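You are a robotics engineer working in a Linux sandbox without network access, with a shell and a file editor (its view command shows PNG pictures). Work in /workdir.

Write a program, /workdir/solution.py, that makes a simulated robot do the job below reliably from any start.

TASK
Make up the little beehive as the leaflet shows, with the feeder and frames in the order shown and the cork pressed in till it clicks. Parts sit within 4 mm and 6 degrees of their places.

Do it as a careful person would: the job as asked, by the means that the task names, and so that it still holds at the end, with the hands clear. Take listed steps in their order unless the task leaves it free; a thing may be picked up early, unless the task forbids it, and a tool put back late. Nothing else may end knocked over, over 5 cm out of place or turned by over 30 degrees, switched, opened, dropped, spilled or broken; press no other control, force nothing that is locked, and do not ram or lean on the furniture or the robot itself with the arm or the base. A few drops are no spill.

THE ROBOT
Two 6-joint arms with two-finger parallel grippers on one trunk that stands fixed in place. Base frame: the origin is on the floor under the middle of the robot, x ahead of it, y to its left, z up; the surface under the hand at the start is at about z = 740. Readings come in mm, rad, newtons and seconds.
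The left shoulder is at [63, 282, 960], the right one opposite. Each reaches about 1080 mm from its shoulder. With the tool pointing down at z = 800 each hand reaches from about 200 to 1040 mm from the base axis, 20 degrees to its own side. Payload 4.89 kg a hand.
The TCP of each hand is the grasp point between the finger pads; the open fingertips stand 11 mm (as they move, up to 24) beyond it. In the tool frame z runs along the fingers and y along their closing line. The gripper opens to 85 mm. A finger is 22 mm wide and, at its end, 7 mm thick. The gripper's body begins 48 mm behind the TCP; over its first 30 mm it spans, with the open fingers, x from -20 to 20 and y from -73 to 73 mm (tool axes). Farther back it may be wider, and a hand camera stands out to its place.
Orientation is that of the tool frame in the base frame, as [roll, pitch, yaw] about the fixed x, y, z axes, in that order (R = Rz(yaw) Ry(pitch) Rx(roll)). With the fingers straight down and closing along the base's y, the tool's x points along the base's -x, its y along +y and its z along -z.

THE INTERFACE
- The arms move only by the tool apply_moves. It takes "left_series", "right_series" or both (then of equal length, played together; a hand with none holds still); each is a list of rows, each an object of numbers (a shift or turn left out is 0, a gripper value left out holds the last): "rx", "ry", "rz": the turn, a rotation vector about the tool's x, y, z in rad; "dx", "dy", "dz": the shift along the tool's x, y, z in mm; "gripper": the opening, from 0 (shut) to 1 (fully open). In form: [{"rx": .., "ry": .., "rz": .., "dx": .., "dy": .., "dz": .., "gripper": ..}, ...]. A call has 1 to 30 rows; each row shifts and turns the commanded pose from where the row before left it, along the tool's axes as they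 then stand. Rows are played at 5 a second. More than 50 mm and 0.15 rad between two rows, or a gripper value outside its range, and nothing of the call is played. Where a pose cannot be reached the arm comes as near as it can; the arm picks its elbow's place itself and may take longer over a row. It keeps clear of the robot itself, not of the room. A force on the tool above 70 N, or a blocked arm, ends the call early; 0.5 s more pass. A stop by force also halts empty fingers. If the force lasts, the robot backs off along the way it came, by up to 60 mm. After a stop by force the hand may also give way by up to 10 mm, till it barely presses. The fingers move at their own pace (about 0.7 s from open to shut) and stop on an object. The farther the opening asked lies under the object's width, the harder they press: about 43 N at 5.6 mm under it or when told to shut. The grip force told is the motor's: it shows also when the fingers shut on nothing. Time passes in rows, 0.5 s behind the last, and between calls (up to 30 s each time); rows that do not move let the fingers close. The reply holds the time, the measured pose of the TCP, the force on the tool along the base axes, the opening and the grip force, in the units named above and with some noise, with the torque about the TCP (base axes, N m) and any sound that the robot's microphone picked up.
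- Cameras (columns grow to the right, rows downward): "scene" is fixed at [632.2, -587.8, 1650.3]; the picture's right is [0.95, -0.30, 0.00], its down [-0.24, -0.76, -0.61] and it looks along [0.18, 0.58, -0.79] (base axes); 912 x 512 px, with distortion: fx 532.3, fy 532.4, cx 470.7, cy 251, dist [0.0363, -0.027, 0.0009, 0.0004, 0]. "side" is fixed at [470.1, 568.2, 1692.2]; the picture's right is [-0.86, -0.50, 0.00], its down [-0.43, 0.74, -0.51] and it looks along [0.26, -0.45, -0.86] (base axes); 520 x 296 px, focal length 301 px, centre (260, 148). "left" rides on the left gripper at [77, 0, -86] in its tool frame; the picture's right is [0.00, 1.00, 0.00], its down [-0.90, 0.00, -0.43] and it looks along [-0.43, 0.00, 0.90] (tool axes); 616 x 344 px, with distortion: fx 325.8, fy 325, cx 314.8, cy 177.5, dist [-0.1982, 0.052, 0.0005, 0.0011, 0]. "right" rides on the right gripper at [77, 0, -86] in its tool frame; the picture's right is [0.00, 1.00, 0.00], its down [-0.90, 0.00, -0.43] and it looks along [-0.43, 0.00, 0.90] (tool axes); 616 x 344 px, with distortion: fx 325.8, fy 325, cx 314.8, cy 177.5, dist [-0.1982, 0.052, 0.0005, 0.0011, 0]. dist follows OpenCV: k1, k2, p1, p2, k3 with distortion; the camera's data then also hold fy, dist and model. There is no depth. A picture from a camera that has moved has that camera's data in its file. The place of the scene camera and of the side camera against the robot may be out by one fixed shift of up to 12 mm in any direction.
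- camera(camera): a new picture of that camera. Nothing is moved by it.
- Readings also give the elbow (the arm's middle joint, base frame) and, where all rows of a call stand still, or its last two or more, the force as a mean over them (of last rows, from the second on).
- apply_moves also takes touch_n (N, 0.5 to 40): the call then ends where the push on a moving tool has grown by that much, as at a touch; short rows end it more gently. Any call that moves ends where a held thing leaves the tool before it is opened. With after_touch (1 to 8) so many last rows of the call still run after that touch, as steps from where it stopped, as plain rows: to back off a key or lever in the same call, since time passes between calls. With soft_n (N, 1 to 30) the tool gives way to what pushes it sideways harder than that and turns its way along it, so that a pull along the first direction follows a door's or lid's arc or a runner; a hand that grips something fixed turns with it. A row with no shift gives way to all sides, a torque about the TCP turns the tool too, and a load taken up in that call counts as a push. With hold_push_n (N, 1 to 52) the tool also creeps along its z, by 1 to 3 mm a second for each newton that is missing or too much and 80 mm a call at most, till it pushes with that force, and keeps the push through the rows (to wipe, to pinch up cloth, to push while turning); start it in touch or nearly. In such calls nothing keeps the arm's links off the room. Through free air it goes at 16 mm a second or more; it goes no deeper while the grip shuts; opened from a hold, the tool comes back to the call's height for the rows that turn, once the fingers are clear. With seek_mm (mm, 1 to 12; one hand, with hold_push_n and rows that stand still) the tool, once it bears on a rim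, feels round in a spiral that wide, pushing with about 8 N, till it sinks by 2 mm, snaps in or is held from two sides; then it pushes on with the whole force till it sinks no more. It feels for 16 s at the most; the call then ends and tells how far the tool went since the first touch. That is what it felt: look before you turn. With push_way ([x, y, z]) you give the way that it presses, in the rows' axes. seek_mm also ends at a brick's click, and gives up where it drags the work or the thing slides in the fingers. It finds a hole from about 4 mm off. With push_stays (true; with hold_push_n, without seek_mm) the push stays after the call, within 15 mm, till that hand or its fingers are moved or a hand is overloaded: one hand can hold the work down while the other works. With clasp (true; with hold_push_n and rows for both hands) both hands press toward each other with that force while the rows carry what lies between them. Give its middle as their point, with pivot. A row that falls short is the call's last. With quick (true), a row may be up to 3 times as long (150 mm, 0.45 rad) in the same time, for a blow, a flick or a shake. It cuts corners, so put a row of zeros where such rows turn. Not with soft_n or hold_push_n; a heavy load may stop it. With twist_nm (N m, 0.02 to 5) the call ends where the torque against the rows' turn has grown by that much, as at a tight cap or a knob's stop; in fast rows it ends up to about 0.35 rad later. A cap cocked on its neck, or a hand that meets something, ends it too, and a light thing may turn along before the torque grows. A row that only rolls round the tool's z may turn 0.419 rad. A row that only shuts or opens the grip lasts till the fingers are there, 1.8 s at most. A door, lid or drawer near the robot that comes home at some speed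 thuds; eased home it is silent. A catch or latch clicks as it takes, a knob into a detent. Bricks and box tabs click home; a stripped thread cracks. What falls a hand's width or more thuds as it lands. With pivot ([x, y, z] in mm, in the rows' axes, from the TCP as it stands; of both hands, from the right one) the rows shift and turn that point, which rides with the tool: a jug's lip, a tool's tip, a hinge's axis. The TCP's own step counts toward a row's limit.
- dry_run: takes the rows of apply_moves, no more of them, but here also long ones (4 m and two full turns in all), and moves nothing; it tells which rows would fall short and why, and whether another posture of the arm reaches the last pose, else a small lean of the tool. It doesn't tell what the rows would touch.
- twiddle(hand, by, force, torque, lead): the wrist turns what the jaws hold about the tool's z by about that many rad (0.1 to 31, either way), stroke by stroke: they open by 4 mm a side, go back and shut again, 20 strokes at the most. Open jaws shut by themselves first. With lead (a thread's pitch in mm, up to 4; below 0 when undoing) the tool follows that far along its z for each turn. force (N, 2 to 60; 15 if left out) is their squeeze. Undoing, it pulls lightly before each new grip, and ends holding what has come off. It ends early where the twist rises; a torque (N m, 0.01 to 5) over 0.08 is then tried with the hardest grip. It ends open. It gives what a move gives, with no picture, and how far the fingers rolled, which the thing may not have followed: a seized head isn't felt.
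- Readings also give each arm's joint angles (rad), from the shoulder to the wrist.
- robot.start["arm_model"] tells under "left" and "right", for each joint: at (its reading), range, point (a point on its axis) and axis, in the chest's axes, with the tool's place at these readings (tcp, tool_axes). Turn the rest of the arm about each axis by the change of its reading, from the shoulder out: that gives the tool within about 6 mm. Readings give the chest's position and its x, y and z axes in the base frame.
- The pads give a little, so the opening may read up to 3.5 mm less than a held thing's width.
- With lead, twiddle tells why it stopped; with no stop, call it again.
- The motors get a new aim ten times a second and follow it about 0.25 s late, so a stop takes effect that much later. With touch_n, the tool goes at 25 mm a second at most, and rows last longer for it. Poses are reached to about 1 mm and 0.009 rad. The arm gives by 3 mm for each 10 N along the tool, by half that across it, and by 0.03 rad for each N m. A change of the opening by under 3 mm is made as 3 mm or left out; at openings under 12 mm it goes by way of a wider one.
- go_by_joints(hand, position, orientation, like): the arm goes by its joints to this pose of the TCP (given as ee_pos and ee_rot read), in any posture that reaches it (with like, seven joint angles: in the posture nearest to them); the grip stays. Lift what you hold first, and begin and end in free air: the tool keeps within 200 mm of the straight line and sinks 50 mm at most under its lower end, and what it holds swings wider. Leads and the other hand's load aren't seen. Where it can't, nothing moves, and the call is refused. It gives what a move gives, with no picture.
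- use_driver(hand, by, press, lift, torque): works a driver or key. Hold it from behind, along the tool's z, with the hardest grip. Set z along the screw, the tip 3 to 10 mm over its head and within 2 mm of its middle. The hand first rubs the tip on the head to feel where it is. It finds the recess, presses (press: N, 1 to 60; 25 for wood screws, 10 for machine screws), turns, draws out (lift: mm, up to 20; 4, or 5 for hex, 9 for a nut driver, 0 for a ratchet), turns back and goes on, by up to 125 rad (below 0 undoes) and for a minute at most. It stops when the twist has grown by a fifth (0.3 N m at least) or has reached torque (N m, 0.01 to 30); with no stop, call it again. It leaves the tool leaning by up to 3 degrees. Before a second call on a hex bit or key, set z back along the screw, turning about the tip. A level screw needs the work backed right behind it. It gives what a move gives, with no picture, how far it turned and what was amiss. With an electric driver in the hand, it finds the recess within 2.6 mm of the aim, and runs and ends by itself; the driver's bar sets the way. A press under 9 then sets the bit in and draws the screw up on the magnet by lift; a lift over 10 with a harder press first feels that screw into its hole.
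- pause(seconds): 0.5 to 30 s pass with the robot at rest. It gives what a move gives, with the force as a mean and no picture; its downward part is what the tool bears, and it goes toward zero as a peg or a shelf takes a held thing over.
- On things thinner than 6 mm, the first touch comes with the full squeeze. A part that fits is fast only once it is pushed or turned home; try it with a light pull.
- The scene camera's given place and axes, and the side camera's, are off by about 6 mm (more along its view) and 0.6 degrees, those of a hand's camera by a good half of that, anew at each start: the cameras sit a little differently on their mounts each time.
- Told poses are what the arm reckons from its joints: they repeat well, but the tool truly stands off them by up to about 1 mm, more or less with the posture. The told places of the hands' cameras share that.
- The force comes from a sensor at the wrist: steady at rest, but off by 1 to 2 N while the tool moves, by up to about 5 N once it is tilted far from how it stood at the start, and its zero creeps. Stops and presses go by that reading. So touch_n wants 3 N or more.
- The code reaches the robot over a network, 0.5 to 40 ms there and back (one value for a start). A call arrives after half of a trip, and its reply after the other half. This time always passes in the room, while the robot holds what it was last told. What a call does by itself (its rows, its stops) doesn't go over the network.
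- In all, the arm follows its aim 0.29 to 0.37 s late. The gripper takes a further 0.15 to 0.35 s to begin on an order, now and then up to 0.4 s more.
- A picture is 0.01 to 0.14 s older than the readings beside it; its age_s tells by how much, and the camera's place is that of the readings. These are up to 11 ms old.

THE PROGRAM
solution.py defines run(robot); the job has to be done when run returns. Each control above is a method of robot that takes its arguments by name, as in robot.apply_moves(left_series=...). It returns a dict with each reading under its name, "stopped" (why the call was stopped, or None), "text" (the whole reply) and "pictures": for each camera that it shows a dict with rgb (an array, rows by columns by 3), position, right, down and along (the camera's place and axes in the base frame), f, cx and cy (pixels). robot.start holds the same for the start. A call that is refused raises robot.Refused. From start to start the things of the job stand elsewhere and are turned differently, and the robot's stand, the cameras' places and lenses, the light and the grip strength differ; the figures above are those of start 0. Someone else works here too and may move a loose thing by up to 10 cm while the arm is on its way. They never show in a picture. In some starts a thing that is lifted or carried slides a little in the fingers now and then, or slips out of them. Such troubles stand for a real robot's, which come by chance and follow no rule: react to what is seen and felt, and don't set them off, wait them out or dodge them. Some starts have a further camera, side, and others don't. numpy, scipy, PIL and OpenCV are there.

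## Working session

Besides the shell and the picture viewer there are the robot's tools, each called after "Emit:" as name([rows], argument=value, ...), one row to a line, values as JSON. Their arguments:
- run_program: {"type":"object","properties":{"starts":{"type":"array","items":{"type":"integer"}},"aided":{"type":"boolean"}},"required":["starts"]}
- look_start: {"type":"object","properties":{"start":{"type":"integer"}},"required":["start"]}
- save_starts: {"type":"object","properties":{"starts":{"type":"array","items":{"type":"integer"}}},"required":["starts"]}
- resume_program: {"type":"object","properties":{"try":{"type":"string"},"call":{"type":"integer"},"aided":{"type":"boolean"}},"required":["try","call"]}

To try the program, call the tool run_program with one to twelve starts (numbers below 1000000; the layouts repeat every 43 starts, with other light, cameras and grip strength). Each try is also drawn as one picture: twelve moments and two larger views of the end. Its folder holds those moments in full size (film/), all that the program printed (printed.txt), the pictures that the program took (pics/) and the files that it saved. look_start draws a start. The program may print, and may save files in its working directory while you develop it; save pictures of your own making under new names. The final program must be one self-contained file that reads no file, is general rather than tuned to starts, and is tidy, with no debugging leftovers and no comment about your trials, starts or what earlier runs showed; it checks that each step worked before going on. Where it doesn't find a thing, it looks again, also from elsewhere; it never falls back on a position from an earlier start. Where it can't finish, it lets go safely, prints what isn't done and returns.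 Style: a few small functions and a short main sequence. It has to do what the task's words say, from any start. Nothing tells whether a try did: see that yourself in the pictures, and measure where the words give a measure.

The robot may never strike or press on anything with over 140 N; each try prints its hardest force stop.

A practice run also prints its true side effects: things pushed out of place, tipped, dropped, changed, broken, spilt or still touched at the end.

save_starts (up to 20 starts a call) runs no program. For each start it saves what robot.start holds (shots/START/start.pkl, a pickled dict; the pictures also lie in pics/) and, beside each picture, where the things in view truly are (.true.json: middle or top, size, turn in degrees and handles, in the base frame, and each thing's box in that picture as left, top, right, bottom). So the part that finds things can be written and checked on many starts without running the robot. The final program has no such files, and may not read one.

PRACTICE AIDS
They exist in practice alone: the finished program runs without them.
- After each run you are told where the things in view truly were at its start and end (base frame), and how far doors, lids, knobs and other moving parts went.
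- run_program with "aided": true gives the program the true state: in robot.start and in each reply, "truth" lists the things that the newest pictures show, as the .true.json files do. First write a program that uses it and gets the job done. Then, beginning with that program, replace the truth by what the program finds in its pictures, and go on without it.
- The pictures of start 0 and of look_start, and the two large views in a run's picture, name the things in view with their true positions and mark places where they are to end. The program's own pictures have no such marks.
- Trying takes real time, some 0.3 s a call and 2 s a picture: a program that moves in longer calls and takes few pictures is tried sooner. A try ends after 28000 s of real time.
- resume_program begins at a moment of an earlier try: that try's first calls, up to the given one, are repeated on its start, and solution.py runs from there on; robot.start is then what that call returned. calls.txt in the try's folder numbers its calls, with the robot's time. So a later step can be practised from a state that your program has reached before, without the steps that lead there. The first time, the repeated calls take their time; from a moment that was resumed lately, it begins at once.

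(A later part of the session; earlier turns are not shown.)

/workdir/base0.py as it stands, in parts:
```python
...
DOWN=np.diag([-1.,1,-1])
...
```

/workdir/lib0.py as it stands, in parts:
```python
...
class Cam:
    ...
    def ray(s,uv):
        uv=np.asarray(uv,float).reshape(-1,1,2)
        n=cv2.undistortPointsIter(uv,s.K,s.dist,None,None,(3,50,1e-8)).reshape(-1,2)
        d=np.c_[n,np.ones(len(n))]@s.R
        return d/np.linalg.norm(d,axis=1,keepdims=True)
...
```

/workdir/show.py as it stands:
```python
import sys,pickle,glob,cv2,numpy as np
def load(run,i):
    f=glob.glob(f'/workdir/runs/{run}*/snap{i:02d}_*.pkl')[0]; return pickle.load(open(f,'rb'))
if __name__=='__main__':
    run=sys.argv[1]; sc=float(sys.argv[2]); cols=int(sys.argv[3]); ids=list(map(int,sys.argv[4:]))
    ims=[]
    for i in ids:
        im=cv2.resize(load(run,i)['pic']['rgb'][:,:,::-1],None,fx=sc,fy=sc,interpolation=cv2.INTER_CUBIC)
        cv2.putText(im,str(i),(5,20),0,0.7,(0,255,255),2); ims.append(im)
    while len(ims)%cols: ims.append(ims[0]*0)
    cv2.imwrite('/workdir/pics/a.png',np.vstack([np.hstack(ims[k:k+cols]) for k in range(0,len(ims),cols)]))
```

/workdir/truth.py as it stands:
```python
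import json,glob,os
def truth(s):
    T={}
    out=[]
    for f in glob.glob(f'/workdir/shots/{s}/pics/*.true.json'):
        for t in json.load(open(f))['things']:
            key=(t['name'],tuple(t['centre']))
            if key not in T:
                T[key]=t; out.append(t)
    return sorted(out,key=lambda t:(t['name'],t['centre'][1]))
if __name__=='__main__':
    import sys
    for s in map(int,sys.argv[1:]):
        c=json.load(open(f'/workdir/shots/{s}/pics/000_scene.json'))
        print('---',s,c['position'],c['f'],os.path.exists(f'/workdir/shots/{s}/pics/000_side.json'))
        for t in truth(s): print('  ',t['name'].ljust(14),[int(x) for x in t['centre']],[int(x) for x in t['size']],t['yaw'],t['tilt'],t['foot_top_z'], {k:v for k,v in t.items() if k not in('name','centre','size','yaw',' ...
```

View /workdir/pics/a.png

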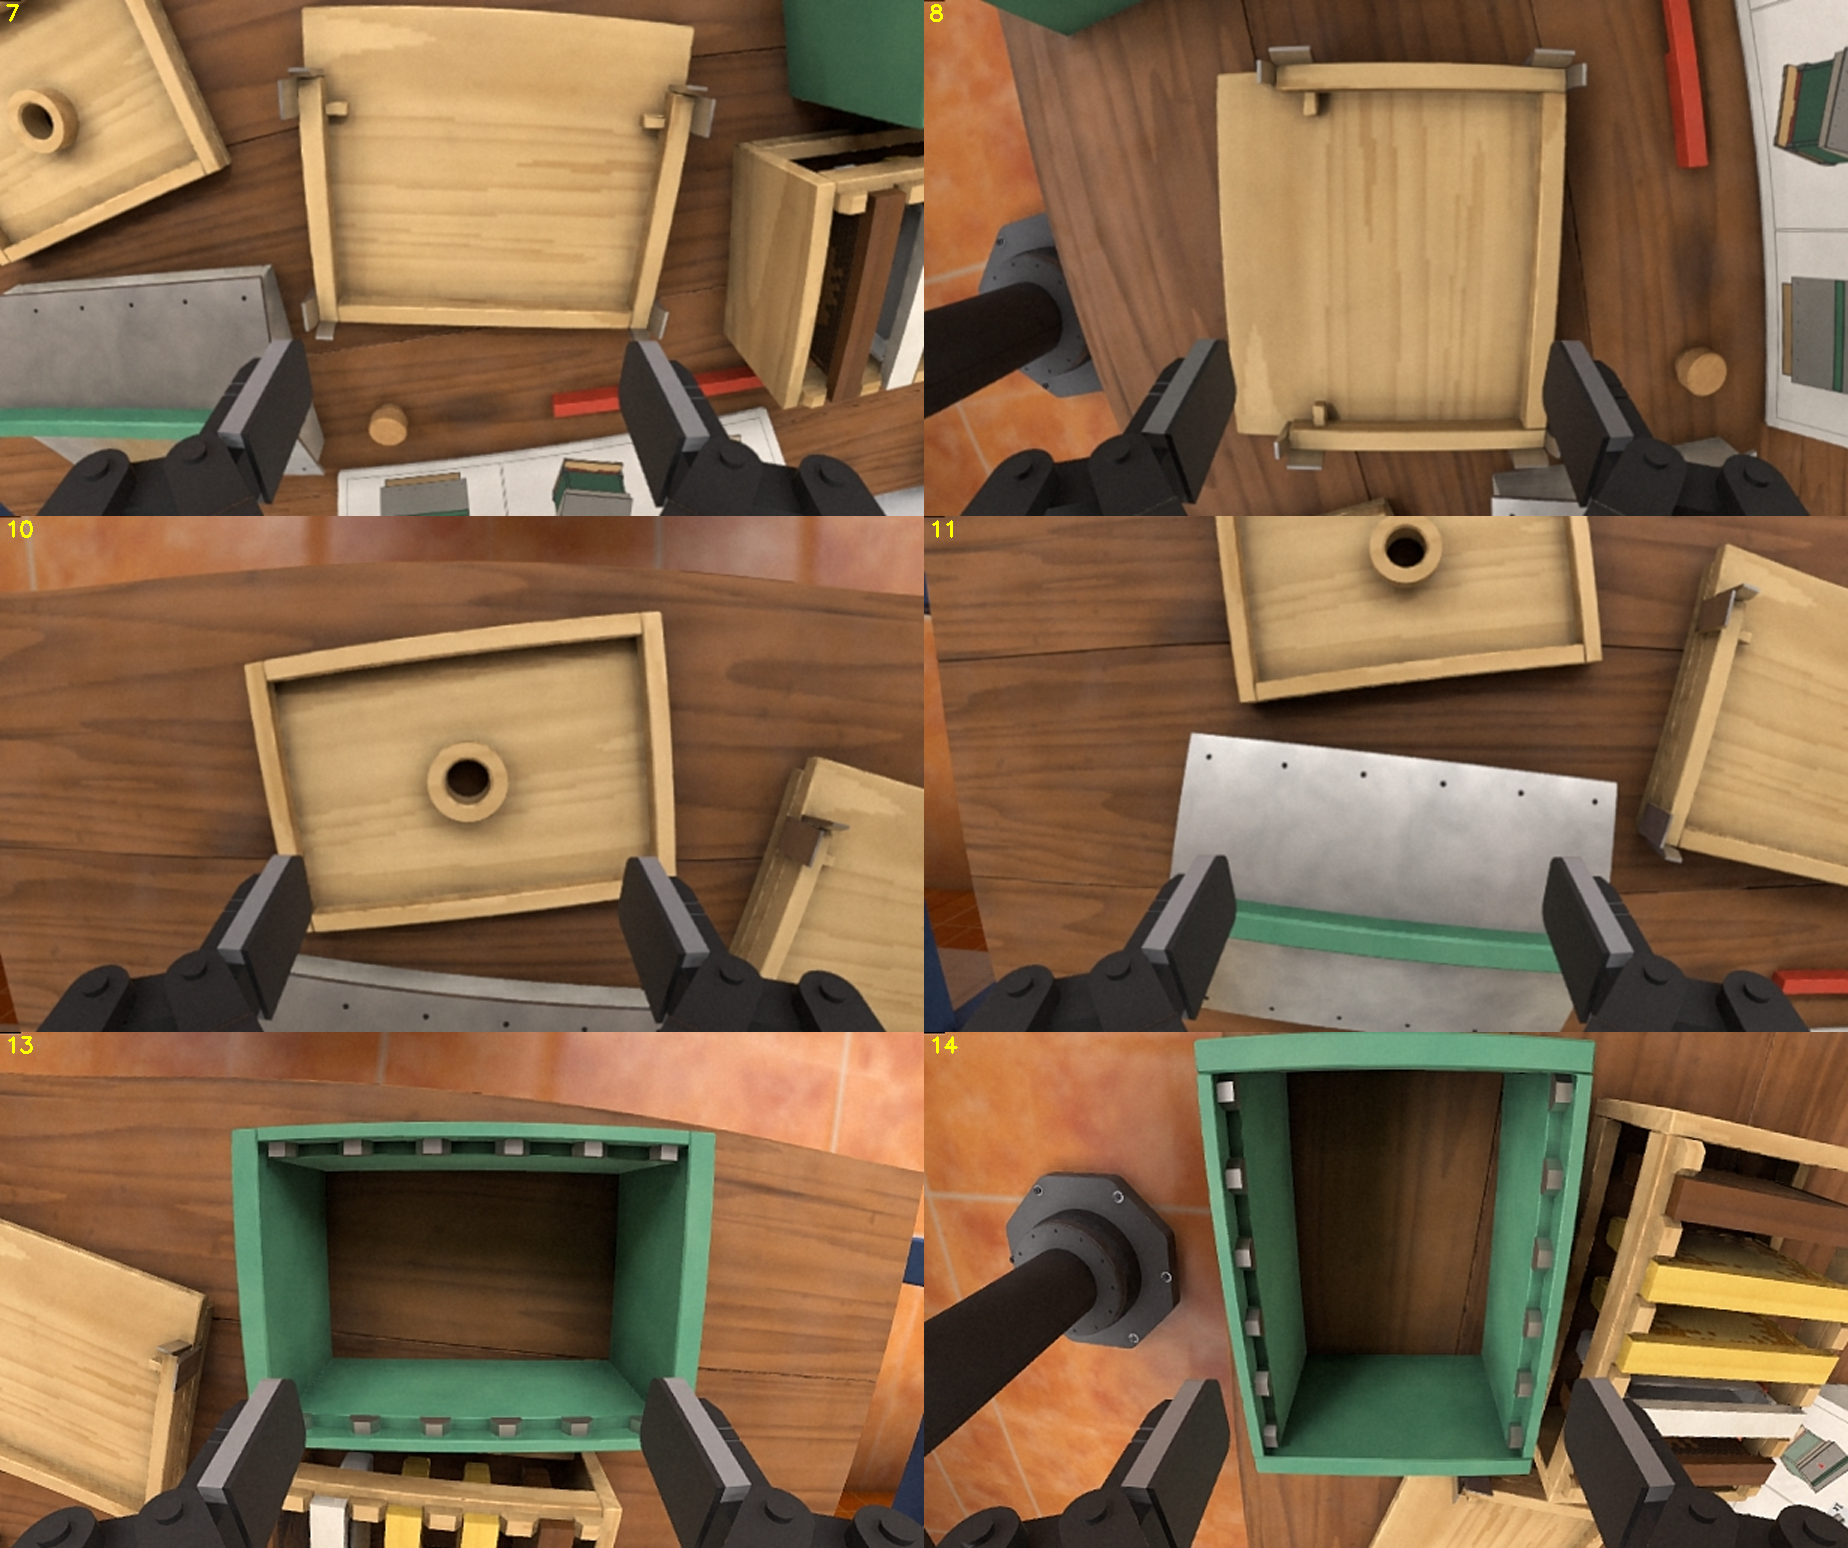

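```bash
cd /workdir
cat > kin0.py <<'E'
import numpy as np,pickle
from scipy.spatial.transform import Rotation as Rot
def ik(side,p,R):
    B=np.array([60,420*side,960.]); z=R[:,2]; W=p-242.1*z-B
    th=np.arctan2(W[1],W[0])+side*np.arcsin(134/np.hypot(W[0],W[1]))
    f=np.array([np.cos(th),np.sin(th),0]); n=np.array([-f[1],f[0],0])
    u=np.cross(z,n); u/=np.linalg.norm(u)
    w=W-100*u; a,h=w@f,w[2]; d=np.hypot(a,h)
    c=(d*d-425**2-392**2)/(2*425*392)
    el=np.arccos(np.clip(c,-1,1))
    sh=np.arctan2(a,h)-np.arctan2(392*np.sin(el),425+392*np.cos(el))
    j4=sh+el+np.arctan2(u[2],u@f)
    j5=np.arccos(z@n)
    j6=np.arctan2(R[:,1]@u,-R[:,0]@u)
    return np.array([-side*th,sh,el,j4,j5,j6]),817-d
if __name__=='__main__':
    for s in (0,1,7):
        d=pickle.load(open(f'shots/{s}/start.pkl','rb'))
        for h,side in(('left',1),('right',-1)):
            print(ik(side,np.array(d[h+'_ee_pos']),Rot.from_euler('xyz',d[h+'_ee_rot']).as_matrix())[0].round(3),d[h+'_joint angles'],d['arm_model'][h]['point'][0],d['chest position'])
    from truth import truth
    from base0 import DOWN
    for s in range(43):
        o=[]
        T={t['name']:t for t in truth(s)}
        for n,z in(('hive floor',900),('hive floor',1010),('hive body',850),('honey frame',950),('entrance bar',750),('frame feeder',840),('cork stopper',755),('crown board',760),('hive roof',815)):
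            p=np.array(T[n]['centre'][:2]+[z])
            o.append('%s %4d %4d'%(n.split()[-1][:5] if n[0]!='c' else n[:4],ik(1,p,DOWN)[1],ik(-1,p,DOWN)[1]) if 'floor' in n else '%s %4d'%(n.split()[-1][:4] if n[0]!='c' else n[:4],max(ik(1,p,DOWN)[1],ik(-1,p,DOWN)[1])))
        print('%2d'%s,'|'.join(o))
E
python3 kin0.py
```

```text
[-0.025  0.067  1.74   1.807  1.571  0.024] [-0.026, 0.066, 0.0, 1.74, 1.806, 1.571, -0.024] [60.0, 420.0, 0.0] [0.1, -0.0, 960.0]
[0.163 0.325 1.531 1.854 1.57  0.165] [0.164, 0.325, 0.0, 1.531, 1.855, 1.571, 0.166] [60.0, -420.0, 0.0] [0.1, -0.0, 960.0]
[ 0.071  0.087  1.605  1.692  1.571 -0.072] [0.072, 0.087, 0.0, 1.606, 1.691, 1.571, 0.072] [60.0, 420.0, 0.0] [0.1, 0.2, 960.0]
[0.154 0.274 1.488 1.762 1.571 0.155] [0.155, 0.274, 0.0, 1.487, 1.763, 1.571, 0.155] [60.0, -420.0, 0.0] [0.1, 0.2, 960.0]
[ 0.154  0.098  1.64   1.738  1.572 -0.155] [0.154, 0.098, 0.0, 1.641, 1.738, 1.569, 0.155] [60.0, 420.0, 0.0] [0.0, 0.0, 959.9]
[ 0.134 -0.025  1.762  1.737  1.571  0.133] [0.134, -0.024, 0.0, 1.761, 1.737, 1.571, 0.134] [60.0, -420.0, 0.0] [0.0, 0.0, 959.9]
 0 floor   46   -3|floor   13  -34|body  251|fram   27|bar  -97|feed   45|cork -110|crow  242|roof   14
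 1 floor  216  212|floor  174  171|body  387|fram  124|bar   55|feed  100|cork   55|crow  414|roof  175
 2 floor  128  226|floor   91  184|body  357|fram  135|bar  107|feed   11|cork   76|crow  403|roof  180
 3 floor  115  298|floor   79  250|body  342|fram  171|bar  165|feed   98|cork  156|crow  472|roof  220
 4 floor   87  160|floor   52  121|body  278|fram   64|bar   18|feed   56|cork  -50|crow  315|roof   79
 5 floor  132  152|floor   95  114|body  329|fram   81|bar   19|feed  -38|cork   45|crow  378|roof  142
 6 floor  175  162|floor  135  124|body  364|fram   82|bar    7|feed   80|cork  140|crow  353|roof  131
 7 floor   98  274|floor   63  228|body  313|fram  103|bar  161|feed   19|cork  -31|crow  327|roof  111
 8 floor  172  230|floor  132  187|body  376|fram  119|bar  102|feed  120|cork   75|crow  427|roof  165
 9 floor  219  160|floor  177  122|body  381|fram  152|bar  122|feed   16|cork   91|crow  377|roof  177
10 floor   51  129|floor   18   93|body  232|fram   12|bar    9|feed   23|cork  -72|crow  244|roof   22
11 floor  111  214|floor   75  172|body  305|fram   51|bar   69|feed   59|cork  -51|crow  371|roof  126
12 floor  107  131|floor   71   94|body  279|fram   46|bar  -74|feed   46|cork    8|crow  344|roof   85
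13 floor  178  110|floor  139   74|body  366|fram  107|bar    0|feed   12|cork  -63|crow  346|roof  125
14 floor   96  243|floor   60  199|body  310|fram   96|bar   45|feed   86|cork   80|crow  359|roof  117
15 floor  219  158|floor  177  120|body  411|fram  156|bar  116|feed  195|cork   63|crow  400|roof  164
16 floor  104  107|floor   68   71|body  265|fram   27|bar   19|feed  -11|cork   -9|crow  280|roof   24
17 floor  106  169|floor   70  130|body  262|fram   59|bar  -88|feed  -39|cork   63|crow  332|roof   90
18 floor  256  254|floor  211  209|body  414|fram  181|bar   52|feed  204|cork   96|crow  455|roof  226
19 floor  110  120|floor   74   84|body  292|fram   68|bar   -8|feed   94|cork  279|crow  321|roof   64
20 floor  106  290|floor   70  242|body  365|fram  120|bar  138|feed   12|cork  112|crow  427|roof  181
21 floor  226  180|floor  183  140|body  402|fram  162|bar   98|feed  180|cork  137|crow  390|roof  182
22 floor   85  167|floor   51  128|body  266|fram   58|bar    8|feed  -36|cork  130|crow  331|roof   86
23 floor  180  290|floor  140  242|body  416|fram  205|bar  138|feed   59|cork  159|crow  470|roof  242
24 floor  227  202|floor  185  161|body  412|fram  179|bar   72|feed  195|cork   99|crow  437|roof  220
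25 floor  154  155|floor  115  116|body  346|fram  119|bar   25|feed  128|cork    1|crow  313|roof  110
26 floor  166  170|floor  127  131|body  412|fram  165|bar   52|feed  221|cork  100|crow  388|roof  172
27 floor   51  132|floor   17   95|body  230|fram   25|bar  -32|feed -143|cork   57|crow  254|roof   31
28 floor   23  132|floor   -8   95|body  261|fram   21|bar  -25|feed   48|cork   45|crow  317|roof   88
29 floor   94  230|floor   58  187|body  307|fram  114|bar   88|feed  -12|cork  -39|crow  370|roof  152
30 floor   59  101|floor   25   65|body  276|fram   45|bar  -27|feed   75|cork  -51|crow  310|roof   80
31 floor  157  245|floor  119  201|body  375|fram  162|bar  144|feed   35|cork   16|crow  424|roof  179
32 floor  162  215|floor  123  173|body  376|fram  144|bar  109|feed   56|cork   32|crow  424|roof  196
33 floor  258  240|floor  213  197|body  439|fram  216|bar  145|feed  106|cork   76|crow  462|roof  220
34 floor   77  271|floor   43  225|body  264|fram   72|bar    2|feed   86|cork  102|crow  373|roof  158
35 floor  201  230|floor  160  187|body  403|fram  181|bar   99|feed   44|cork   40|crow  408|roof  188
36 floor  178  278|floor  139  231|body  347|fram  147|bar  120|feed   68|cork  328|crow  415|roof  169
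37 floor  107  149|floor   71  111|body  301|fram   56|bar  -40|feed   60|cork   19|crow  320|roof   68
38 floor  212  164|floor  170  125|body  397|fram  150|bar  111|feed   52|cork   16|crow  400|roof  160
39 floor  214  185|floor  172  145|body  381|fram  169|bar   88|feed  187|cork  110|crow  418|roof  174
40 floor  159  145|floor  120  107|body  355|fram  119|bar    2|feed  123|cork   15|crow  356|roof  115
41 floor   69   94|floor   34   58|body  274|fram   79|bar  260|feed  -50|cork  -61|crow  318|roof   70
42 floor  171  142|floor  131  104|body  324|fram   65|bar    4|feed   78|cork  223|crow  353|roof  102
```

```bash
cd /workdir; cat > base1.py <<'E'
import numpy as np, cv2, pickle, json
from scipy.spatial.transform import Rotation as Rot
DOWN=np.diag([-1.,1,-1])
def Rz(d): return Rot.from_euler('z',d,degrees=True).as_matrix()
def Ry(d): return Rot.from_euler('y',d,degrees=True).as_matrix()
def Rx(d): return Rot.from_euler('x',d,degrees=True).as_matrix()
CAMP=np.array([77.,0,-86]); SIDE={'left':1,'right':-1}
def ik(side,p,R):
    B=np.array([60,420*side,960.]); z=R[:,2]; W=p-242.1*z-B
    th=np.arctan2(W[1],W[0])+side*np.arcsin(134/np.hypot(W[0],W[1]))
    f=np.array([np.cos(th),np.sin(th),0]); n=np.array([-f[1],f[0],0])
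    u=np.cross(z,n); u/=np.linalg.norm(u)
    w=W-100*u; d=np.hypot(w@f,w[2])
    j6=np.arctan2(R[:,1]@u,-R[:,0]@u)
    return th,j6,817-d
def swing(z):
    ax=np.cross([0,0,-1.],z); s=np.linalg.norm(ax)
    return Rot.from_rotvec(ax/max(s,1e-9)*np.arctan2(s,-z[2])).as_matrix()
def yaw_of(h,p,R):
    M=swing(R[:,2]).T@R@DOWN; y=np.arctan2(M[1,0],M[0,0]); th,j6,_=ik(SIDE[h],p,R)
    ref=th-j6
    return ref+(y-ref+np.pi)%(2*np.pi)-np.pi
def tool(yaw,lean=0,toward=0):
    z=np.array([np.sin(np.radians(lean))*np.cos(np.radians(toward)),np.sin(np.radians(lean))*np.sin(np.radians(toward)),-np.cos(np.radians(lean))])
    return swing(z)@Rz(yaw)@DOWN
class Bot:
    def __init__(s,robot):
        s.r=robot; s.last=robot.start; s.n=0
    def pose(s,h):
        return np.array(s.last[h+'_ee_pos'],float),Rot.from_euler('xyz',s.last[h+'_ee_rot']).as_matrix()
    def rows(s,h,p,R,step=45,turn=0.13,grip=None):
        p0,R0=s.pose(h); p=np.array(p,float)
        y0,y1=yaw_of(h,p0,R0),yaw_of(h,p,R)
        n=int(max(1,np.ceil(np.linalg.norm(p-p0)/step),np.ceil(np.hypot(y1-y0,1.2*np.arccos(np.clip(R0[:,2]@R[:,2],-1,1)))/turn)))
        out=[];Rc=R0
        for i in range(1,n+1):
            z=R0[:,2]+(R[:,2]-R0[:,2])*i/n; z/=np.linalg.norm(z)
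            Rn=swing(z)@Rz(np.degrees(y0+(y1-y0)*i/n))@DOWN
            d=Rc.T@(p-p0)/n; r=Rot.from_matrix(Rc.T@Rn).as_rotvec()
            row=dict(dx=d[0],dy=d[1],dz=d[2],rx=r[0],ry=r[1],rz=r[2])
            if grip is not None: row['gripper']=grip/85
            out.append({k:float(v) for k,v in row.items()}); Rc=Rn
        return out
    def move(s,h,p,R,step=45,grip=None,turn=0.13,**kw):
        p=np.array(p,float)
        rows=s.rows(h,p,R,step=step,grip=grip,turn=turn)
        for i in range(0,len(rows),30):
            s.last=s.r.apply_moves(**{h+'_series':rows[i:i+30]},**kw)
            if s.last['stopped']: print('STOP',s.last['stopped']); break
        q,Q=s.pose(h)
        print(h,'to',np.round(p),'err',np.round(q-p,1),round(np.degrees(np.linalg.norm(Rot.from_matrix(Q.T@R).as_rotvec())),2),'m%d'%ik(SIDE[h],p,R)[2],'F',s.last[h+'_ft_force'],'T',s.last[h+'_torque'],'o',s.last[h+'_opening'],'t',s.last['t'],s.last.get('sound',''))
        return s.last
    def grip(s,h,w):
        s.last=s.r.apply_moves(**{h+'_series':[{'gripper':w/85}]}); print('grip',s.last[h+'_opening'],s.last[h+'_finger_force'],s.last[h+'_ft_force']); return s.last
    def snap(s,c,tag=''):
        r=s.r.camera(camera=c); p=r['pictures'][c]
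        pickle.dump(dict(pic=p,truth=r.get('truth'),read={k:v for k,v in s.last.items() if k not in('pictures','truth')}),open(f'snap{s.n:02d}_{c}{tag}.pkl','wb')); s.n+=1
        return r
    def view(s,h,target,dist,R):
        al=R@np.array([-0.54,0,0.84]); cam=np.array(target,float)-al*dist if False else np.array(target,float)-R@np.array([-0.33,0,0.944])*dist
        p=cam-R@CAMP
        th,j6,m=ik(SIDE[h],p,R)
        if m<3 or abs(j6)>3.0: print('skip',m,j6); return
        s.move(h,p,R); return s.snap(h)
E
cat base1.py > solution.py; cat >> solution.py <<'E'
def run(robot):
    b=Bot(robot)
    b.move('left',[450,500,1100],DOWN)
    fl=np.array([550,2,765.]); a=5
    for y in (a-90,a,a+90): b.view('right',fl,270,tool(y,15,y+180))   #0-2
    # floor corner close-ups
    for y in (a,a+90,a-90):
        b.view('right',fl+[-55,-110,5],170,tool(y,10,y+180))  #3-5
    b.view('right',fl+[-55,-110,0],200,tool(a+20,30,a+20))  #6
    b.view('right',fl+[-55,-110,0],200,tool(a-80,30,a-80))  #7
    b.view('right',fl+[100,-110,5],170,tool(a,10,a+180))  #8
    cr=np.array([525,-309,760.]); a=-13
    for y in (a-90,a,a+90): b.view('right',cr,250,tool(y,15,y+180))   #9-11
    b.view('right',cr,230,tool(a,35,a))  #12
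    rf=np.array([747,-309,800.])
    for y in (-90,0,90): b.view('right',rf,290,tool(y,15,y+180))   #13-15
    b.view('right',rf+[0,-100,-20],260,tool(80,40,80))  #16
    b.view('right',[781,-8,755],170,tool(0,30,0))  #17
    b.view('right',[781,-8,755],170,tool(90,0,0))  #18
    b.view('right',[950,0,850],250,tool(0,40,0))  #19
    b.move('right',[450,-300,1100],DOWN)
    bo=np.array([553,347,850.])
    for y in (-90,0,90): b.view('left',bo,240,tool(y,15,y+180))   #20-22
    b.view('left',bo+[70,0,0],170,tool(0,25,0))  #23
    b.view('left',bo+[70,-80,0],150,tool(0,15,180))  #24
    b.view('left',bo+[0,-100,0],190,tool(-90,15,-90))  #25
    ho=np.array([757,303,845.])
    for y in (-94,-4,86): b.view('left',ho,240,tool(y,15,y+180))   #26-28
    b.view('left',ho,220,tool(-94,20,-94))  #29
    b.view('left',ho,220,tool(-4,20,-4))  #30
    b.move('left',[500,60,1050],tool(-90,20,-90)); b.move('right',[500,-230,1000],DOWN); b.snap('left') #31
    b.move('right',[500,-230,1000],tool(90)); b.snap('left') #32
    b.grip('right',30);b.move('right',[500,-230,1000],tool(90)); b.snap('left'); b.snap('right') #33 34
    b.grip('right',0);b.move('right',[500,-230,1000],tool(90)); b.snap('left'); b.snap('right') #35 36
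    b.snap('scene')
E
```

```text
(no output)
```

Emit:
run_program(starts=[18], aided=true)

```text
start 18: the program ran to its end; ended at 123 s after 78 calls; force stops 0; side effects: none; picture: runs/006_start18/film.png
truly, at the start (base frame, mm): hive floor middle [550.0, 2.0, 766.0], turned -85.0 degrees; entrance bar middle [844.0, 33.0, 748.0], turned 87.0 degrees; hive body middle [553.0, 347.0, 797.0], turned -91.0 degrees; frame feeder middle [754.0, 259.0, 801.0], turned -94.0 degrees; honey frame middle [761.0, 347.0, 800.0], turned -94.0 degrees; brood frame middle [764.0, 391.0, 800.0], turned -94.0 degrees; brood frame middle [751.0, 215.0, 800.0], turned -94.0 degrees; honey frame middle [757.0, 303.0, 800.0], turned -94.0 degrees; crown board middle [525.0, -309.0, 751.0], turned 77.0 degrees; hive roof middle [747.0, -309.0, 782.0], turned -90.0 degrees; cork stopper middle [781.0, -8.0, 753.0], turned -51.0 degrees; frame holder middle [757.0, 303.0, 793.0], turned -94.0 degrees
truly, at the end (base frame, mm): hive floor middle [550.0, 2.0, 766.0], turned -85.0 degrees; entrance bar middle [844.0, 33.0, 748.0], turned 87.0 degrees; hive body middle [553.0, 347.0, 797.0], turned -91.0 degrees; frame feeder middle [754.0, 259.0, 801.0], turned -94.0 degrees; honey frame middle [761.0, 347.0, 800.0], turned -94.0 degrees; brood frame middle [764.0, 391.0, 800.0], turned -94.0 degrees; brood frame middle [751.0, 215.0, 800.0], turned -94.0 degrees; honey frame middle [757.0, 303.0, 800.0], turned -94.0 degrees; crown board middle [525.0, -309.0, 751.0], turned 77.0 degrees; hive roof middle [747.0, -309.0, 782.0], turned -90.0 degrees; cork stopper middle [781.0, -8.0, 753.0], turned -51.0 degrees; frame holder middle [757.0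, 303.0, 793.0], turned -94.0 degrees
, -0.2] T [0.12, 0.02, -0.02] o 85.3 t 58.7 
right to [ 728. -517.  896.] err [ 0.6 -0.  -0.4] 0.33 m217 F [-0.3, 0.4, 0.2] T [-0.06, -0.07, 0.07] o 85.3 t 61.2 
right to [762.  -8. 830.] err [-0.7 -0.4 -0.8] 0.44 m205 F [-0.1, -1.8, 0.5] T [0.2, -0.03, 0.15] o 85.3 t 64.5 
right to [781.  13. 829.] err [-0.2  0.8 -0.1] 0.5 m78 F [-0.6, -0.4, 0.0] T [0.05, -0.09, 0.0] o 85.3 t 67.8 
right to [849.   0. 961.] err [ 0.3 -0.4  0. ] 0.05 m136 F [0.3, -1.6, 0.8] T [0.17, 0.02, 0.17] o 85.3 t 71.3 
right to [ 450. -300. 1100.] err [1.8 0.1 1.2] 0.25 m340 F [-0.3, -0.1, -0.9] T [-0.01, -0.03, 0.0] o 85.3 t 74.4 
left to [553. 313. 986.] err [ 0.6 -0.1  0.6] 0.2 m335 F [0.5, 0.4, -0.2] T [-0.03, 0.07, 0.02] o 85.3 t 77.6 
left to [587. 347. 986.] err [-0.3  0.  -0.2] 0.31 m256 F [-0.1, -1.3, -1.0] T [0.17, 0.0, -0.03] o 85.3 t 81.0 
left to [553. 381. 986.] err [ 0.2  0.4 -0.1] 0.3 m355 F [-0.1, -0.6, -0.4] T [0.04, 0.0, 0.01] o 85.3 t 84.2 
left to [610. 347. 926.] err [-0.3 -0.8 -0. ] 0.39 m445 F [0.3, 1.2, 0.6] T [-0.18, 0.11, -0.08] o 85.3 t 87.5 
left to [664. 267. 897.] err [-0.9 -0.3  0.6] 0.39 m210 F [0.3, -1.1, -0.8] T [0.14, 0.05, -0.03] o 85.3 t 89.7 
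left to [553. 257. 944.] err [ 0.8  0.3 -0.5] 0.1 m373 F [0.1, -0.8, -0.8] T [0.09, 0.01, 0.0] o 85.3 t 93.0 
left to [755. 269. 981.] err [-0.   0.2  0.8] 0.34 m155 F [0.2, -0.3, -0.6] T [0.05, 0.02, 0.01] o 85.3 t 94.7 
left to [791. 301. 981.] err [-0.1 -0.7 -0.2] 0.49 m66 F [-0.4, -1.2, -1.1] T [0.16, -0.03, -0.03] o 85.3 t 98.0 
left to [759. 337. 981.] err [-0.2  0.3 -0.5] 0.15 m170 F [0.0, -0.7, -0.7] T [0.09, 0.0, 0.02] o 85.3 t 101.3 
left to [760. 340. 961.] err [-0.2 -0.4  1. ] 0.23 m178 F [-0.5, -0.8, -0.6] T [0.08, -0.06, 0.03] o 85.3 t 107.0 
left to [720. 306. 961.] err [-0.4  0.1 -0. ] 0.4 m301 F [0.2, 0.6, 0.6] T [-0.08, 0.08, -0.04] o 85.3 t 110.3 
left to [ 500.   60. 1050.] err [-0.3  0.4  0.2] 0.15 m310 F [-0.4, -0.7, -0.4] T [0.09, -0.04, 0.03] o 85.3 t 113.6 
right to [ 500. -230. 1000.] err [ 0.5  0.  -0.4] 0.48 m359 F [-0.4, -0.7, -0.4] T [0.09, -0.07, -0.01] o 85.3 t 114.9 
right to [ 500. -230. 1000.] err [ 1.  -0.7 -0.1] 0.32 m359 F [-0.1, 0.0, -0.5] T [-0.02, -0.01, 0.02] o 85.3 t 118.2 
grip 29.9 0.1 [0.0, -0.3, -0.9]
right to [ 500. -230. 1000.] err [ 0.1 -0.2  0.1] 0.32 m359 F [0.2, -0.3, 0.3] T [0.02, 0.02, 0.02] o 29.9 t 120.5 
grip 0.0 28.6 [0.1, -0.7, 0.0]
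right to [ 500. -230. 1000.] err [-0.6  0.5  0. ] 0.28 m359 F [0.3, -0.6, -0.3] T [0.06, 0.06, 0.01] o 0.0 t 122.7
```

```bash
cd /workdir; grep -n skip runs/006*/printed.txt; ls runs/006*/snap*|wc -l; python3 show.py 006 1.5 2 3 6 7 12 16 17
```

```text
38
```

View /workdir/pics/a.png

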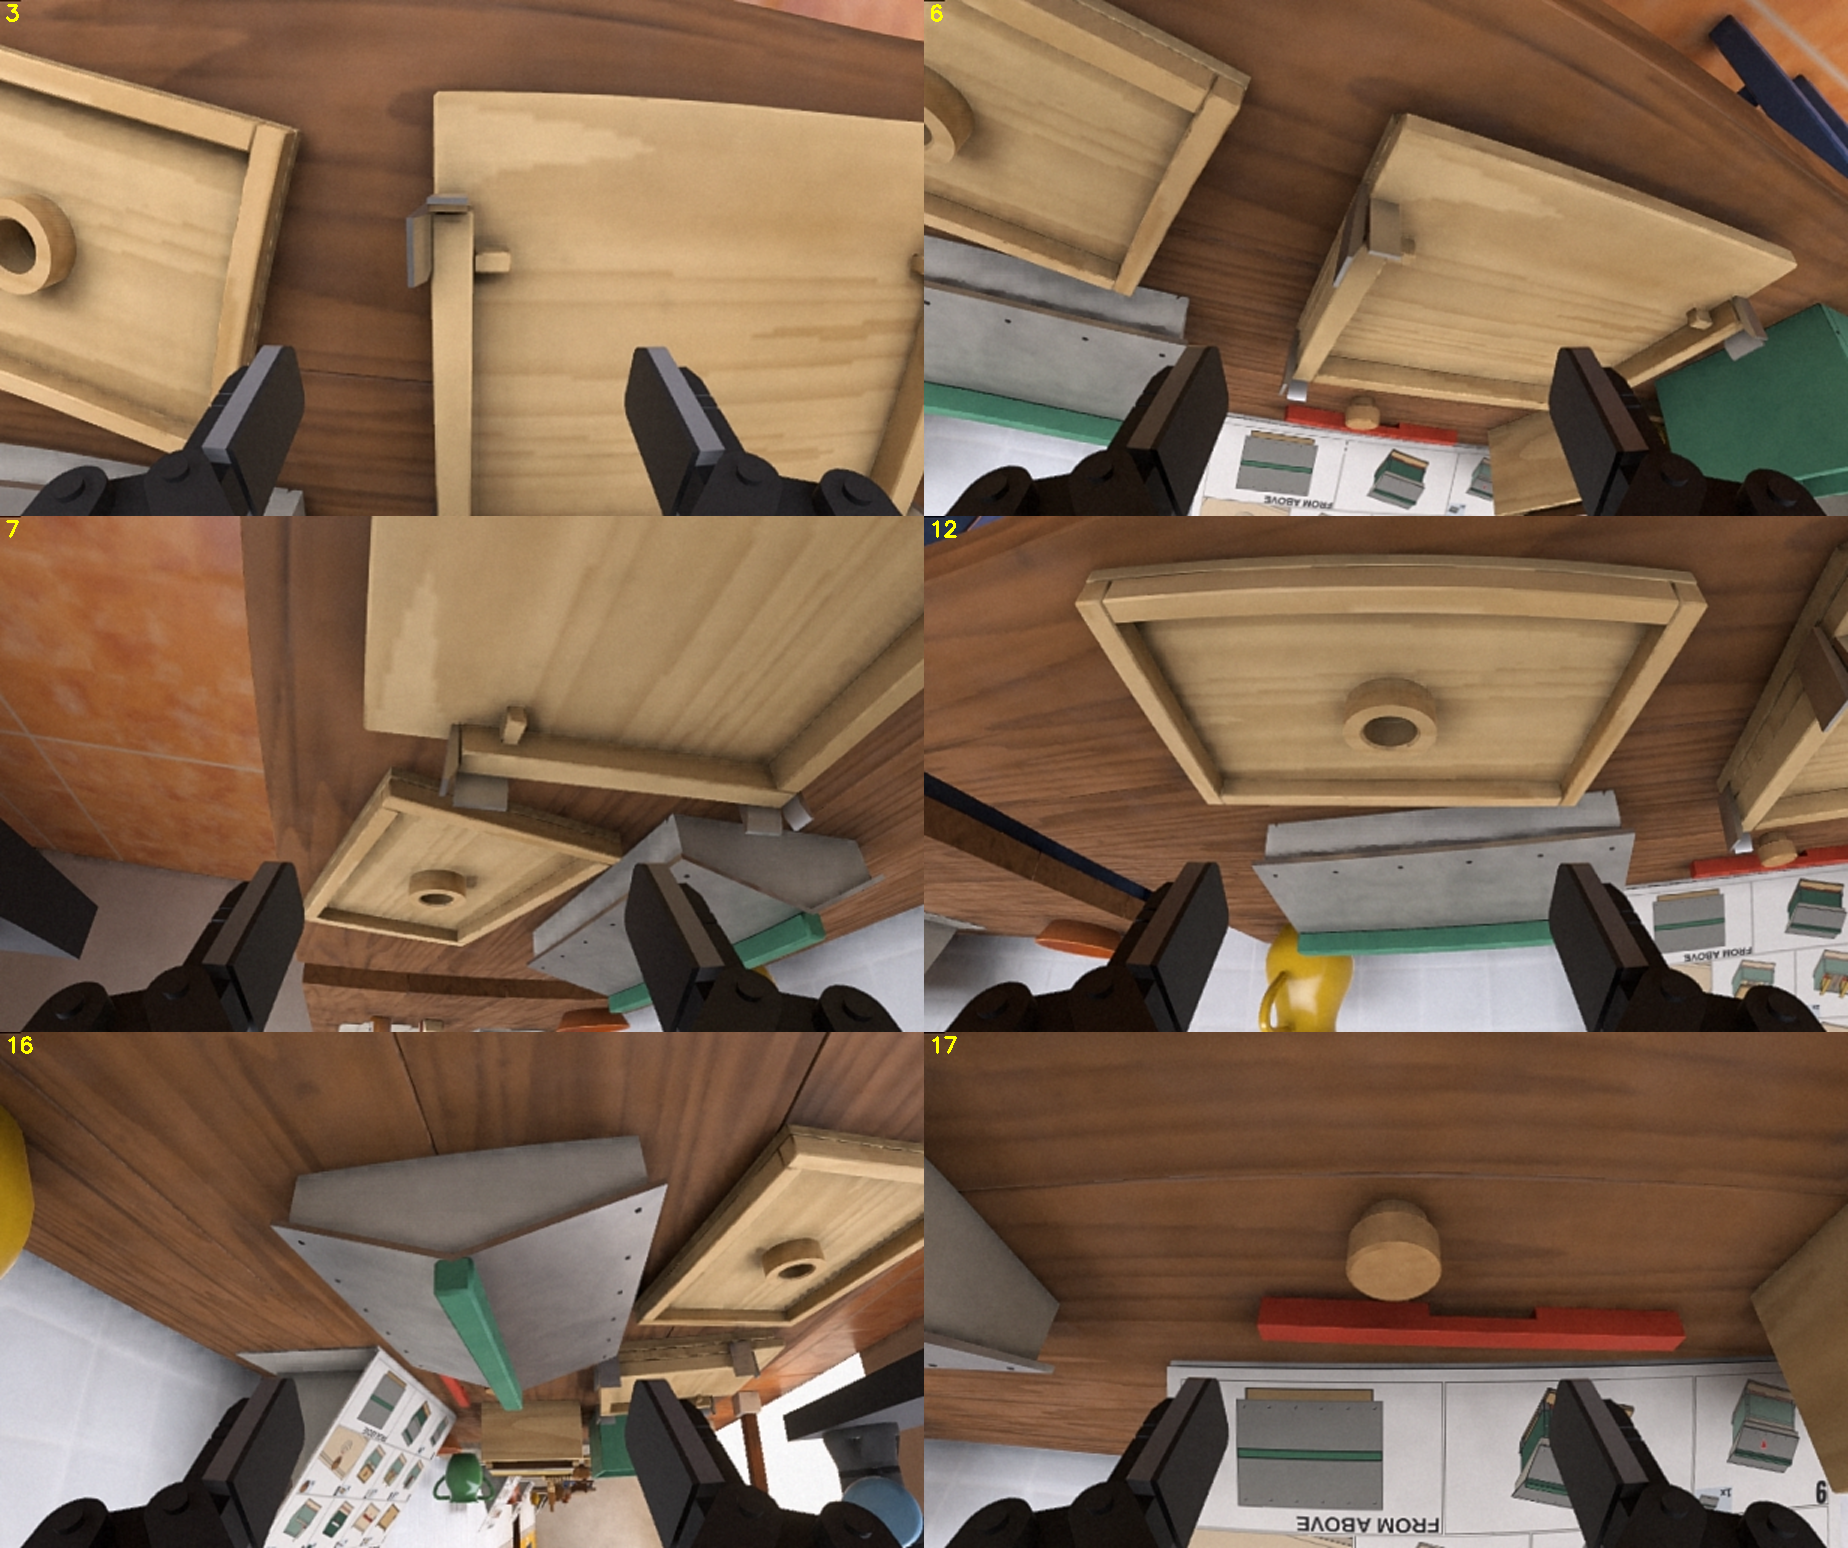

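```bash
cd /workdir; python3 show.py 006 1.5 2 24 25 29 30 31 33
```

```text
(no output)
```

View /workdir/pics/a.png

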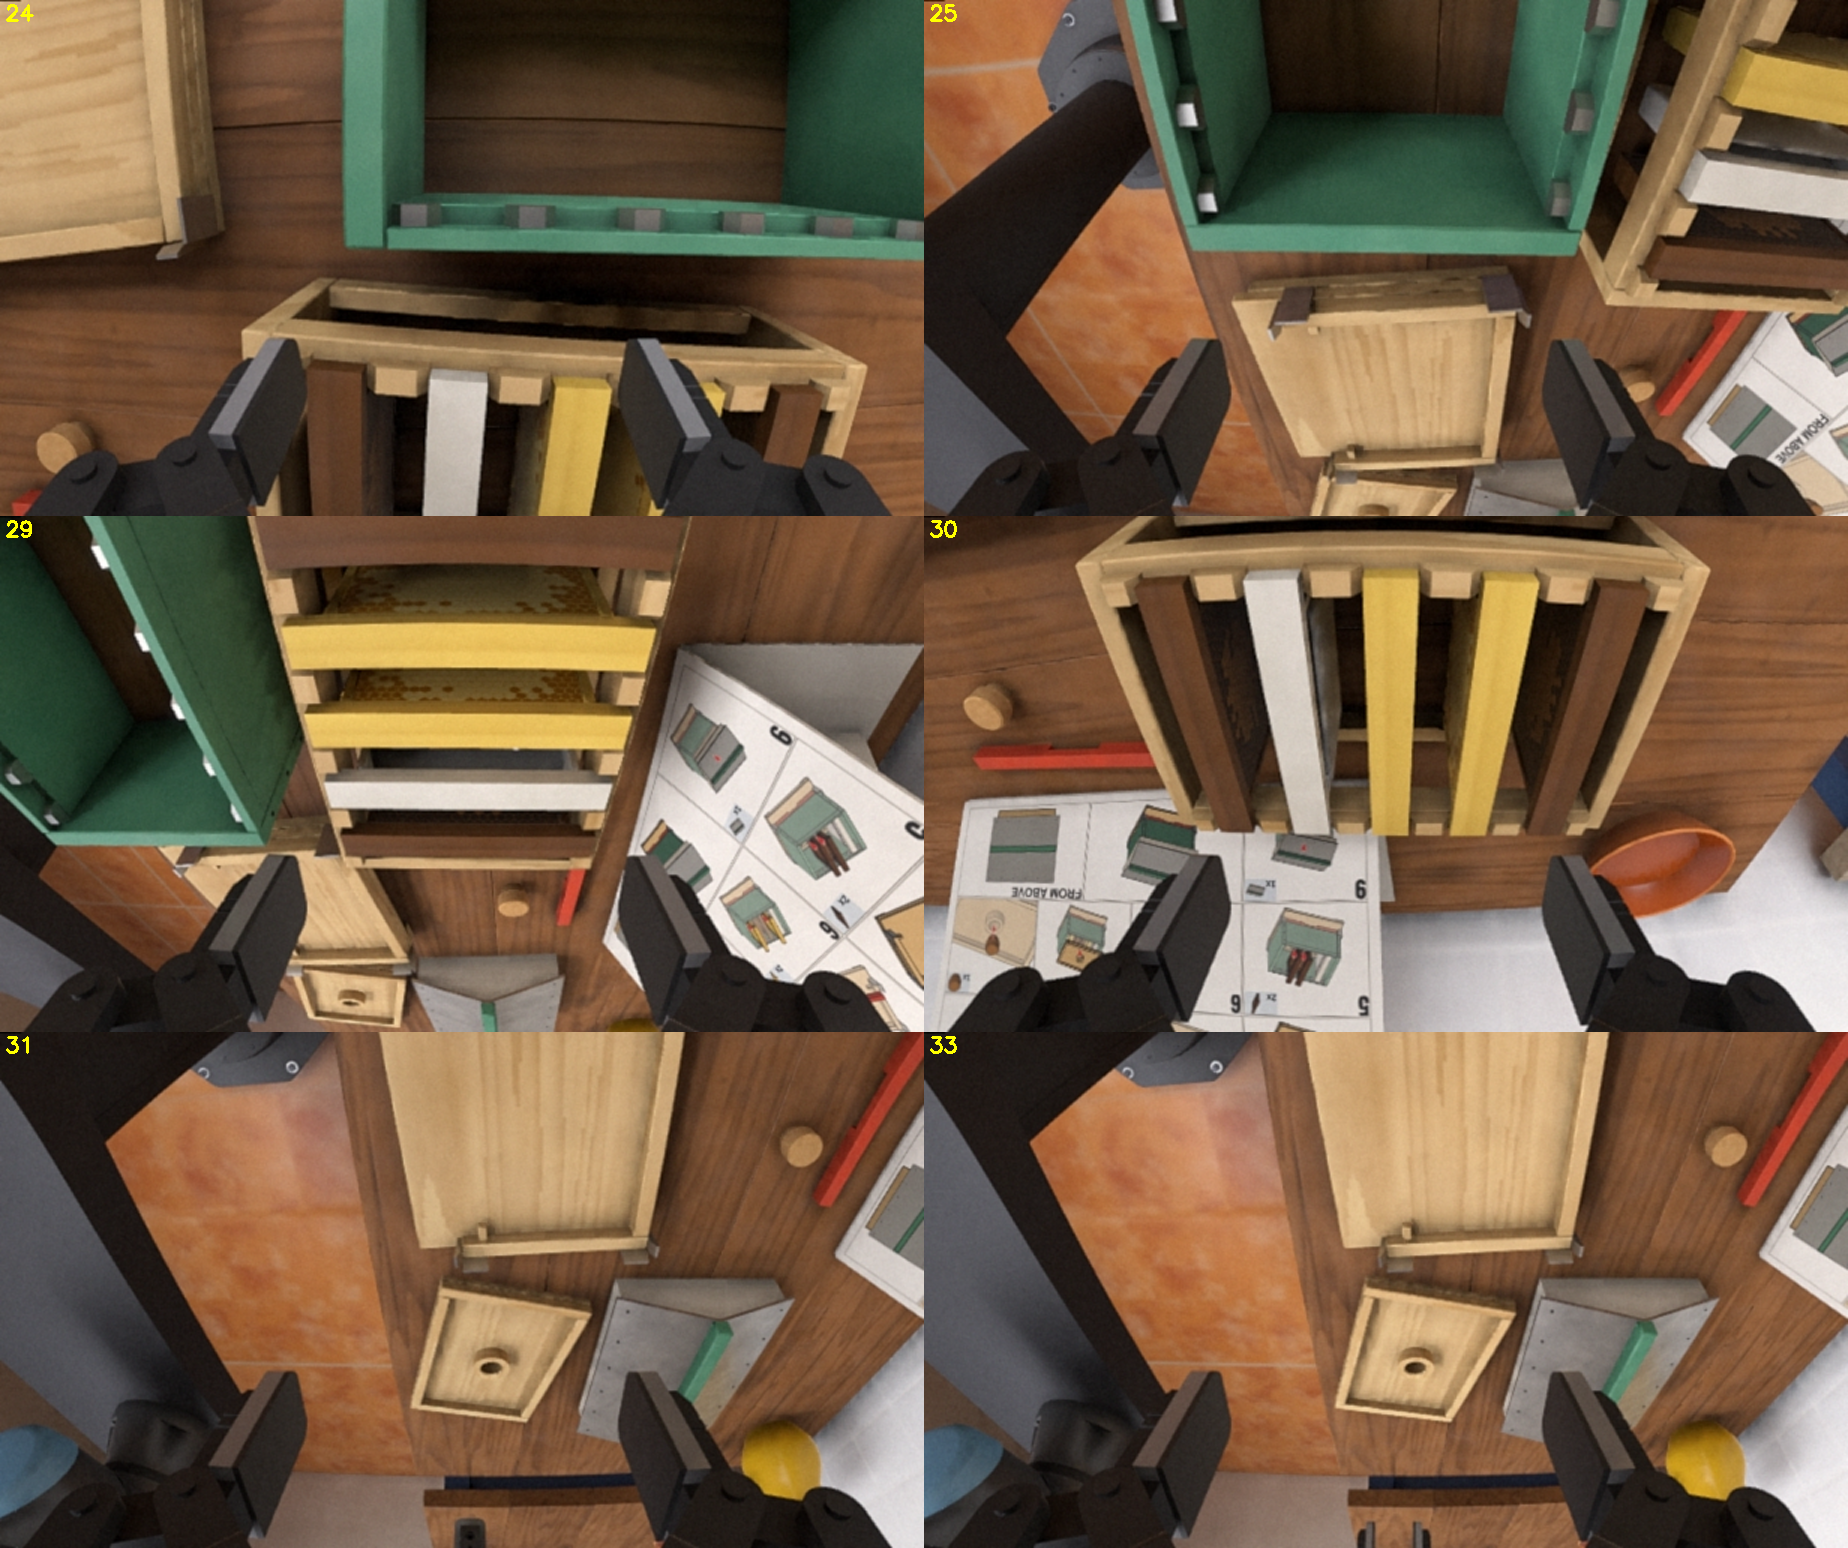

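```bash
cd /workdir; cat > calib0.py <<'E'
import sys,glob,pickle,numpy as np,cv2
from lib0 import *
from show import load
from scipy.optimize import least_squares
def corrected(p,x):
    c=Cam(p); R=c.R.copy()
    c.pos=c.pos+R.T@x[:3]; c.R=Rot.from_rotvec(x[3:6]/300).as_matrix()@R
    return c
def calib(pics,verbose=True):
    sift=cv2.SIFT_create(1500,contrastThreshold=0.015)
    F=[]
    for p in pics:
        g=cv2.cvtColor(p['rgb'],cv2.COLOR_RGB2GRAY); m=np.full(g.shape,255,np.uint8); m[215:,:215]=0; m[215:,405:]=0
        k,d=sift.detectAndCompute(g,m); c=Cam(p)
        uv=np.array([q.pt for q in k])-0.25
        F.append((c,c.ray(uv)@c.R.T,d))
    pairs=[]
    for i in range(len(F)):
        for j in range(i):
            if np.linalg.norm(F[i][0].pos-F[j][0].pos)>350: continue
            m=cv2.BFMatcher().knnMatch(F[i][2],F[j][2],k=2); m=[a for a,b in m if a.distance<0.75*b.distance]
            if len(m)>5: pairs.append((i,j,F[i][1][[a.queryIdx for a in m]],F[j][1][[a.trainIdx for a in m]]))
    def res(x):
        C=[corrected(p,x) for p in pics]; o=[]
        for i,j,a,b in pairs:
            a=a@C[i].R;b=b@C[j].R;t=C[j].pos-C[i].pos
            e=np.einsum('ij,ij->i',np.cross(a,b),np.tile(t,(len(a),1)))
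            o.append(325*e/np.sqrt((np.cross(a,t)**2).sum(1)+(np.cross(b,t)**2).sum(1)))
        return np.concatenate(o)
    x=np.zeros(6)
    for s in (3,1,0.5): x=least_squares(res,x,loss='cauchy',f_scale=s).x
    r=res(x)
    if verbose: print(x.round(2),len(r),(abs(r)<1).sum(),np.median(abs(r[abs(r)<2])).round(2))
    return x
if __name__=='__main__':
    out={}
    for h,ids in(('right',range(20)),('left',range(20,32))):
        pics=[load('006',i)['pic'] for i in ids]
        out[h]=calib(pics)
        for k in (0,3,6,9): 
            try: calib(pics[k:k+3])
            except Exception as e: print(e)
    pickle.dump(out,open('cal006.pkl','wb'))
    for i in (0,5,20,25):
        d=load('006',i); h='right' if i<20 else 'left'; R=Rot.from_euler('xyz',d['read'][h+'_ee_rot']).as_matrix()
        print((R.T@(d['pic']['position']-np.array(d['read'][h+'_ee_pos']))).round(1),(Cam(d['pic']).R@R).round(3).tolist())
E
time python3 calib0.py
```

```text
[ 1.48 -1.25 -0.89  1.68 -1.62  0.87] 3757 876 0.36
[ 8.67200050e+05  2.44705170e+05 -2.85059294e+07  1.87000000e+00
  4.41000000e+00 -3.26900000e+01] 248 154 0.32
[ 1.9589220e+04 -3.4427852e+05  3.8443278e+05  6.9000000e-01
  1.2500000e+00 -6.7700000e+00] 103 50 0.42
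[  19.63 -182.23  273.56  -17.17  138.49 -113.27] 37 10 0.02
[ -13.45   49.53 -184.02   -4.96  -76.    411.58] 185 91 0.49
[ 2.78  0.94 -5.78  0.44 -0.41  0.28] 3288 1068 0.3
[-1.88355670e+05  3.02180100e+04 -1.31653651e+06 -1.68000000e+00
 -4.46200000e+01  2.33940000e+02] 320 145 0.45
[ -33.74  149.79 -119.85  -70.48  -73.46   18.12] 124 15 0.4
[-3.29220058e+06  6.50192140e+05 -2.12692779e+07 -6.09000000e+00
 -4.28300000e+01  2.23220000e+02] 422 199 0.43
[-1.7446200e+03  3.2024077e+05 -3.1354637e+05  9.0000000e-02
  2.2060000e+01 -2.3520000e+01] 128 40 0.22
[ 76.7  -0.3 -86.7] [[-0.0, 1.0, -0.0], [-0.903, -0.0, -0.43], [-0.43, 0.0, 0.903]]
[ 76.8  -0.2 -86.6] [[0.0, 1.0, 0.001], [-0.903, 0.001, -0.43], [-0.43, -0.0, 0.903]]
[ 77.1  -0.4 -85.6] [[0.001, 1.0, -0.001], [-0.903, 0.0, -0.429], [-0.429, 0.001, 0.903]]
[ 77.3  -0.3 -85.9] [[-0.001, 1.0, 0.0], [-0.903, -0.001, -0.429], [-0.429, -0.001, 0.903]]
real	0m15.358s
user	0m15.456s
sys	0m1.112s
```

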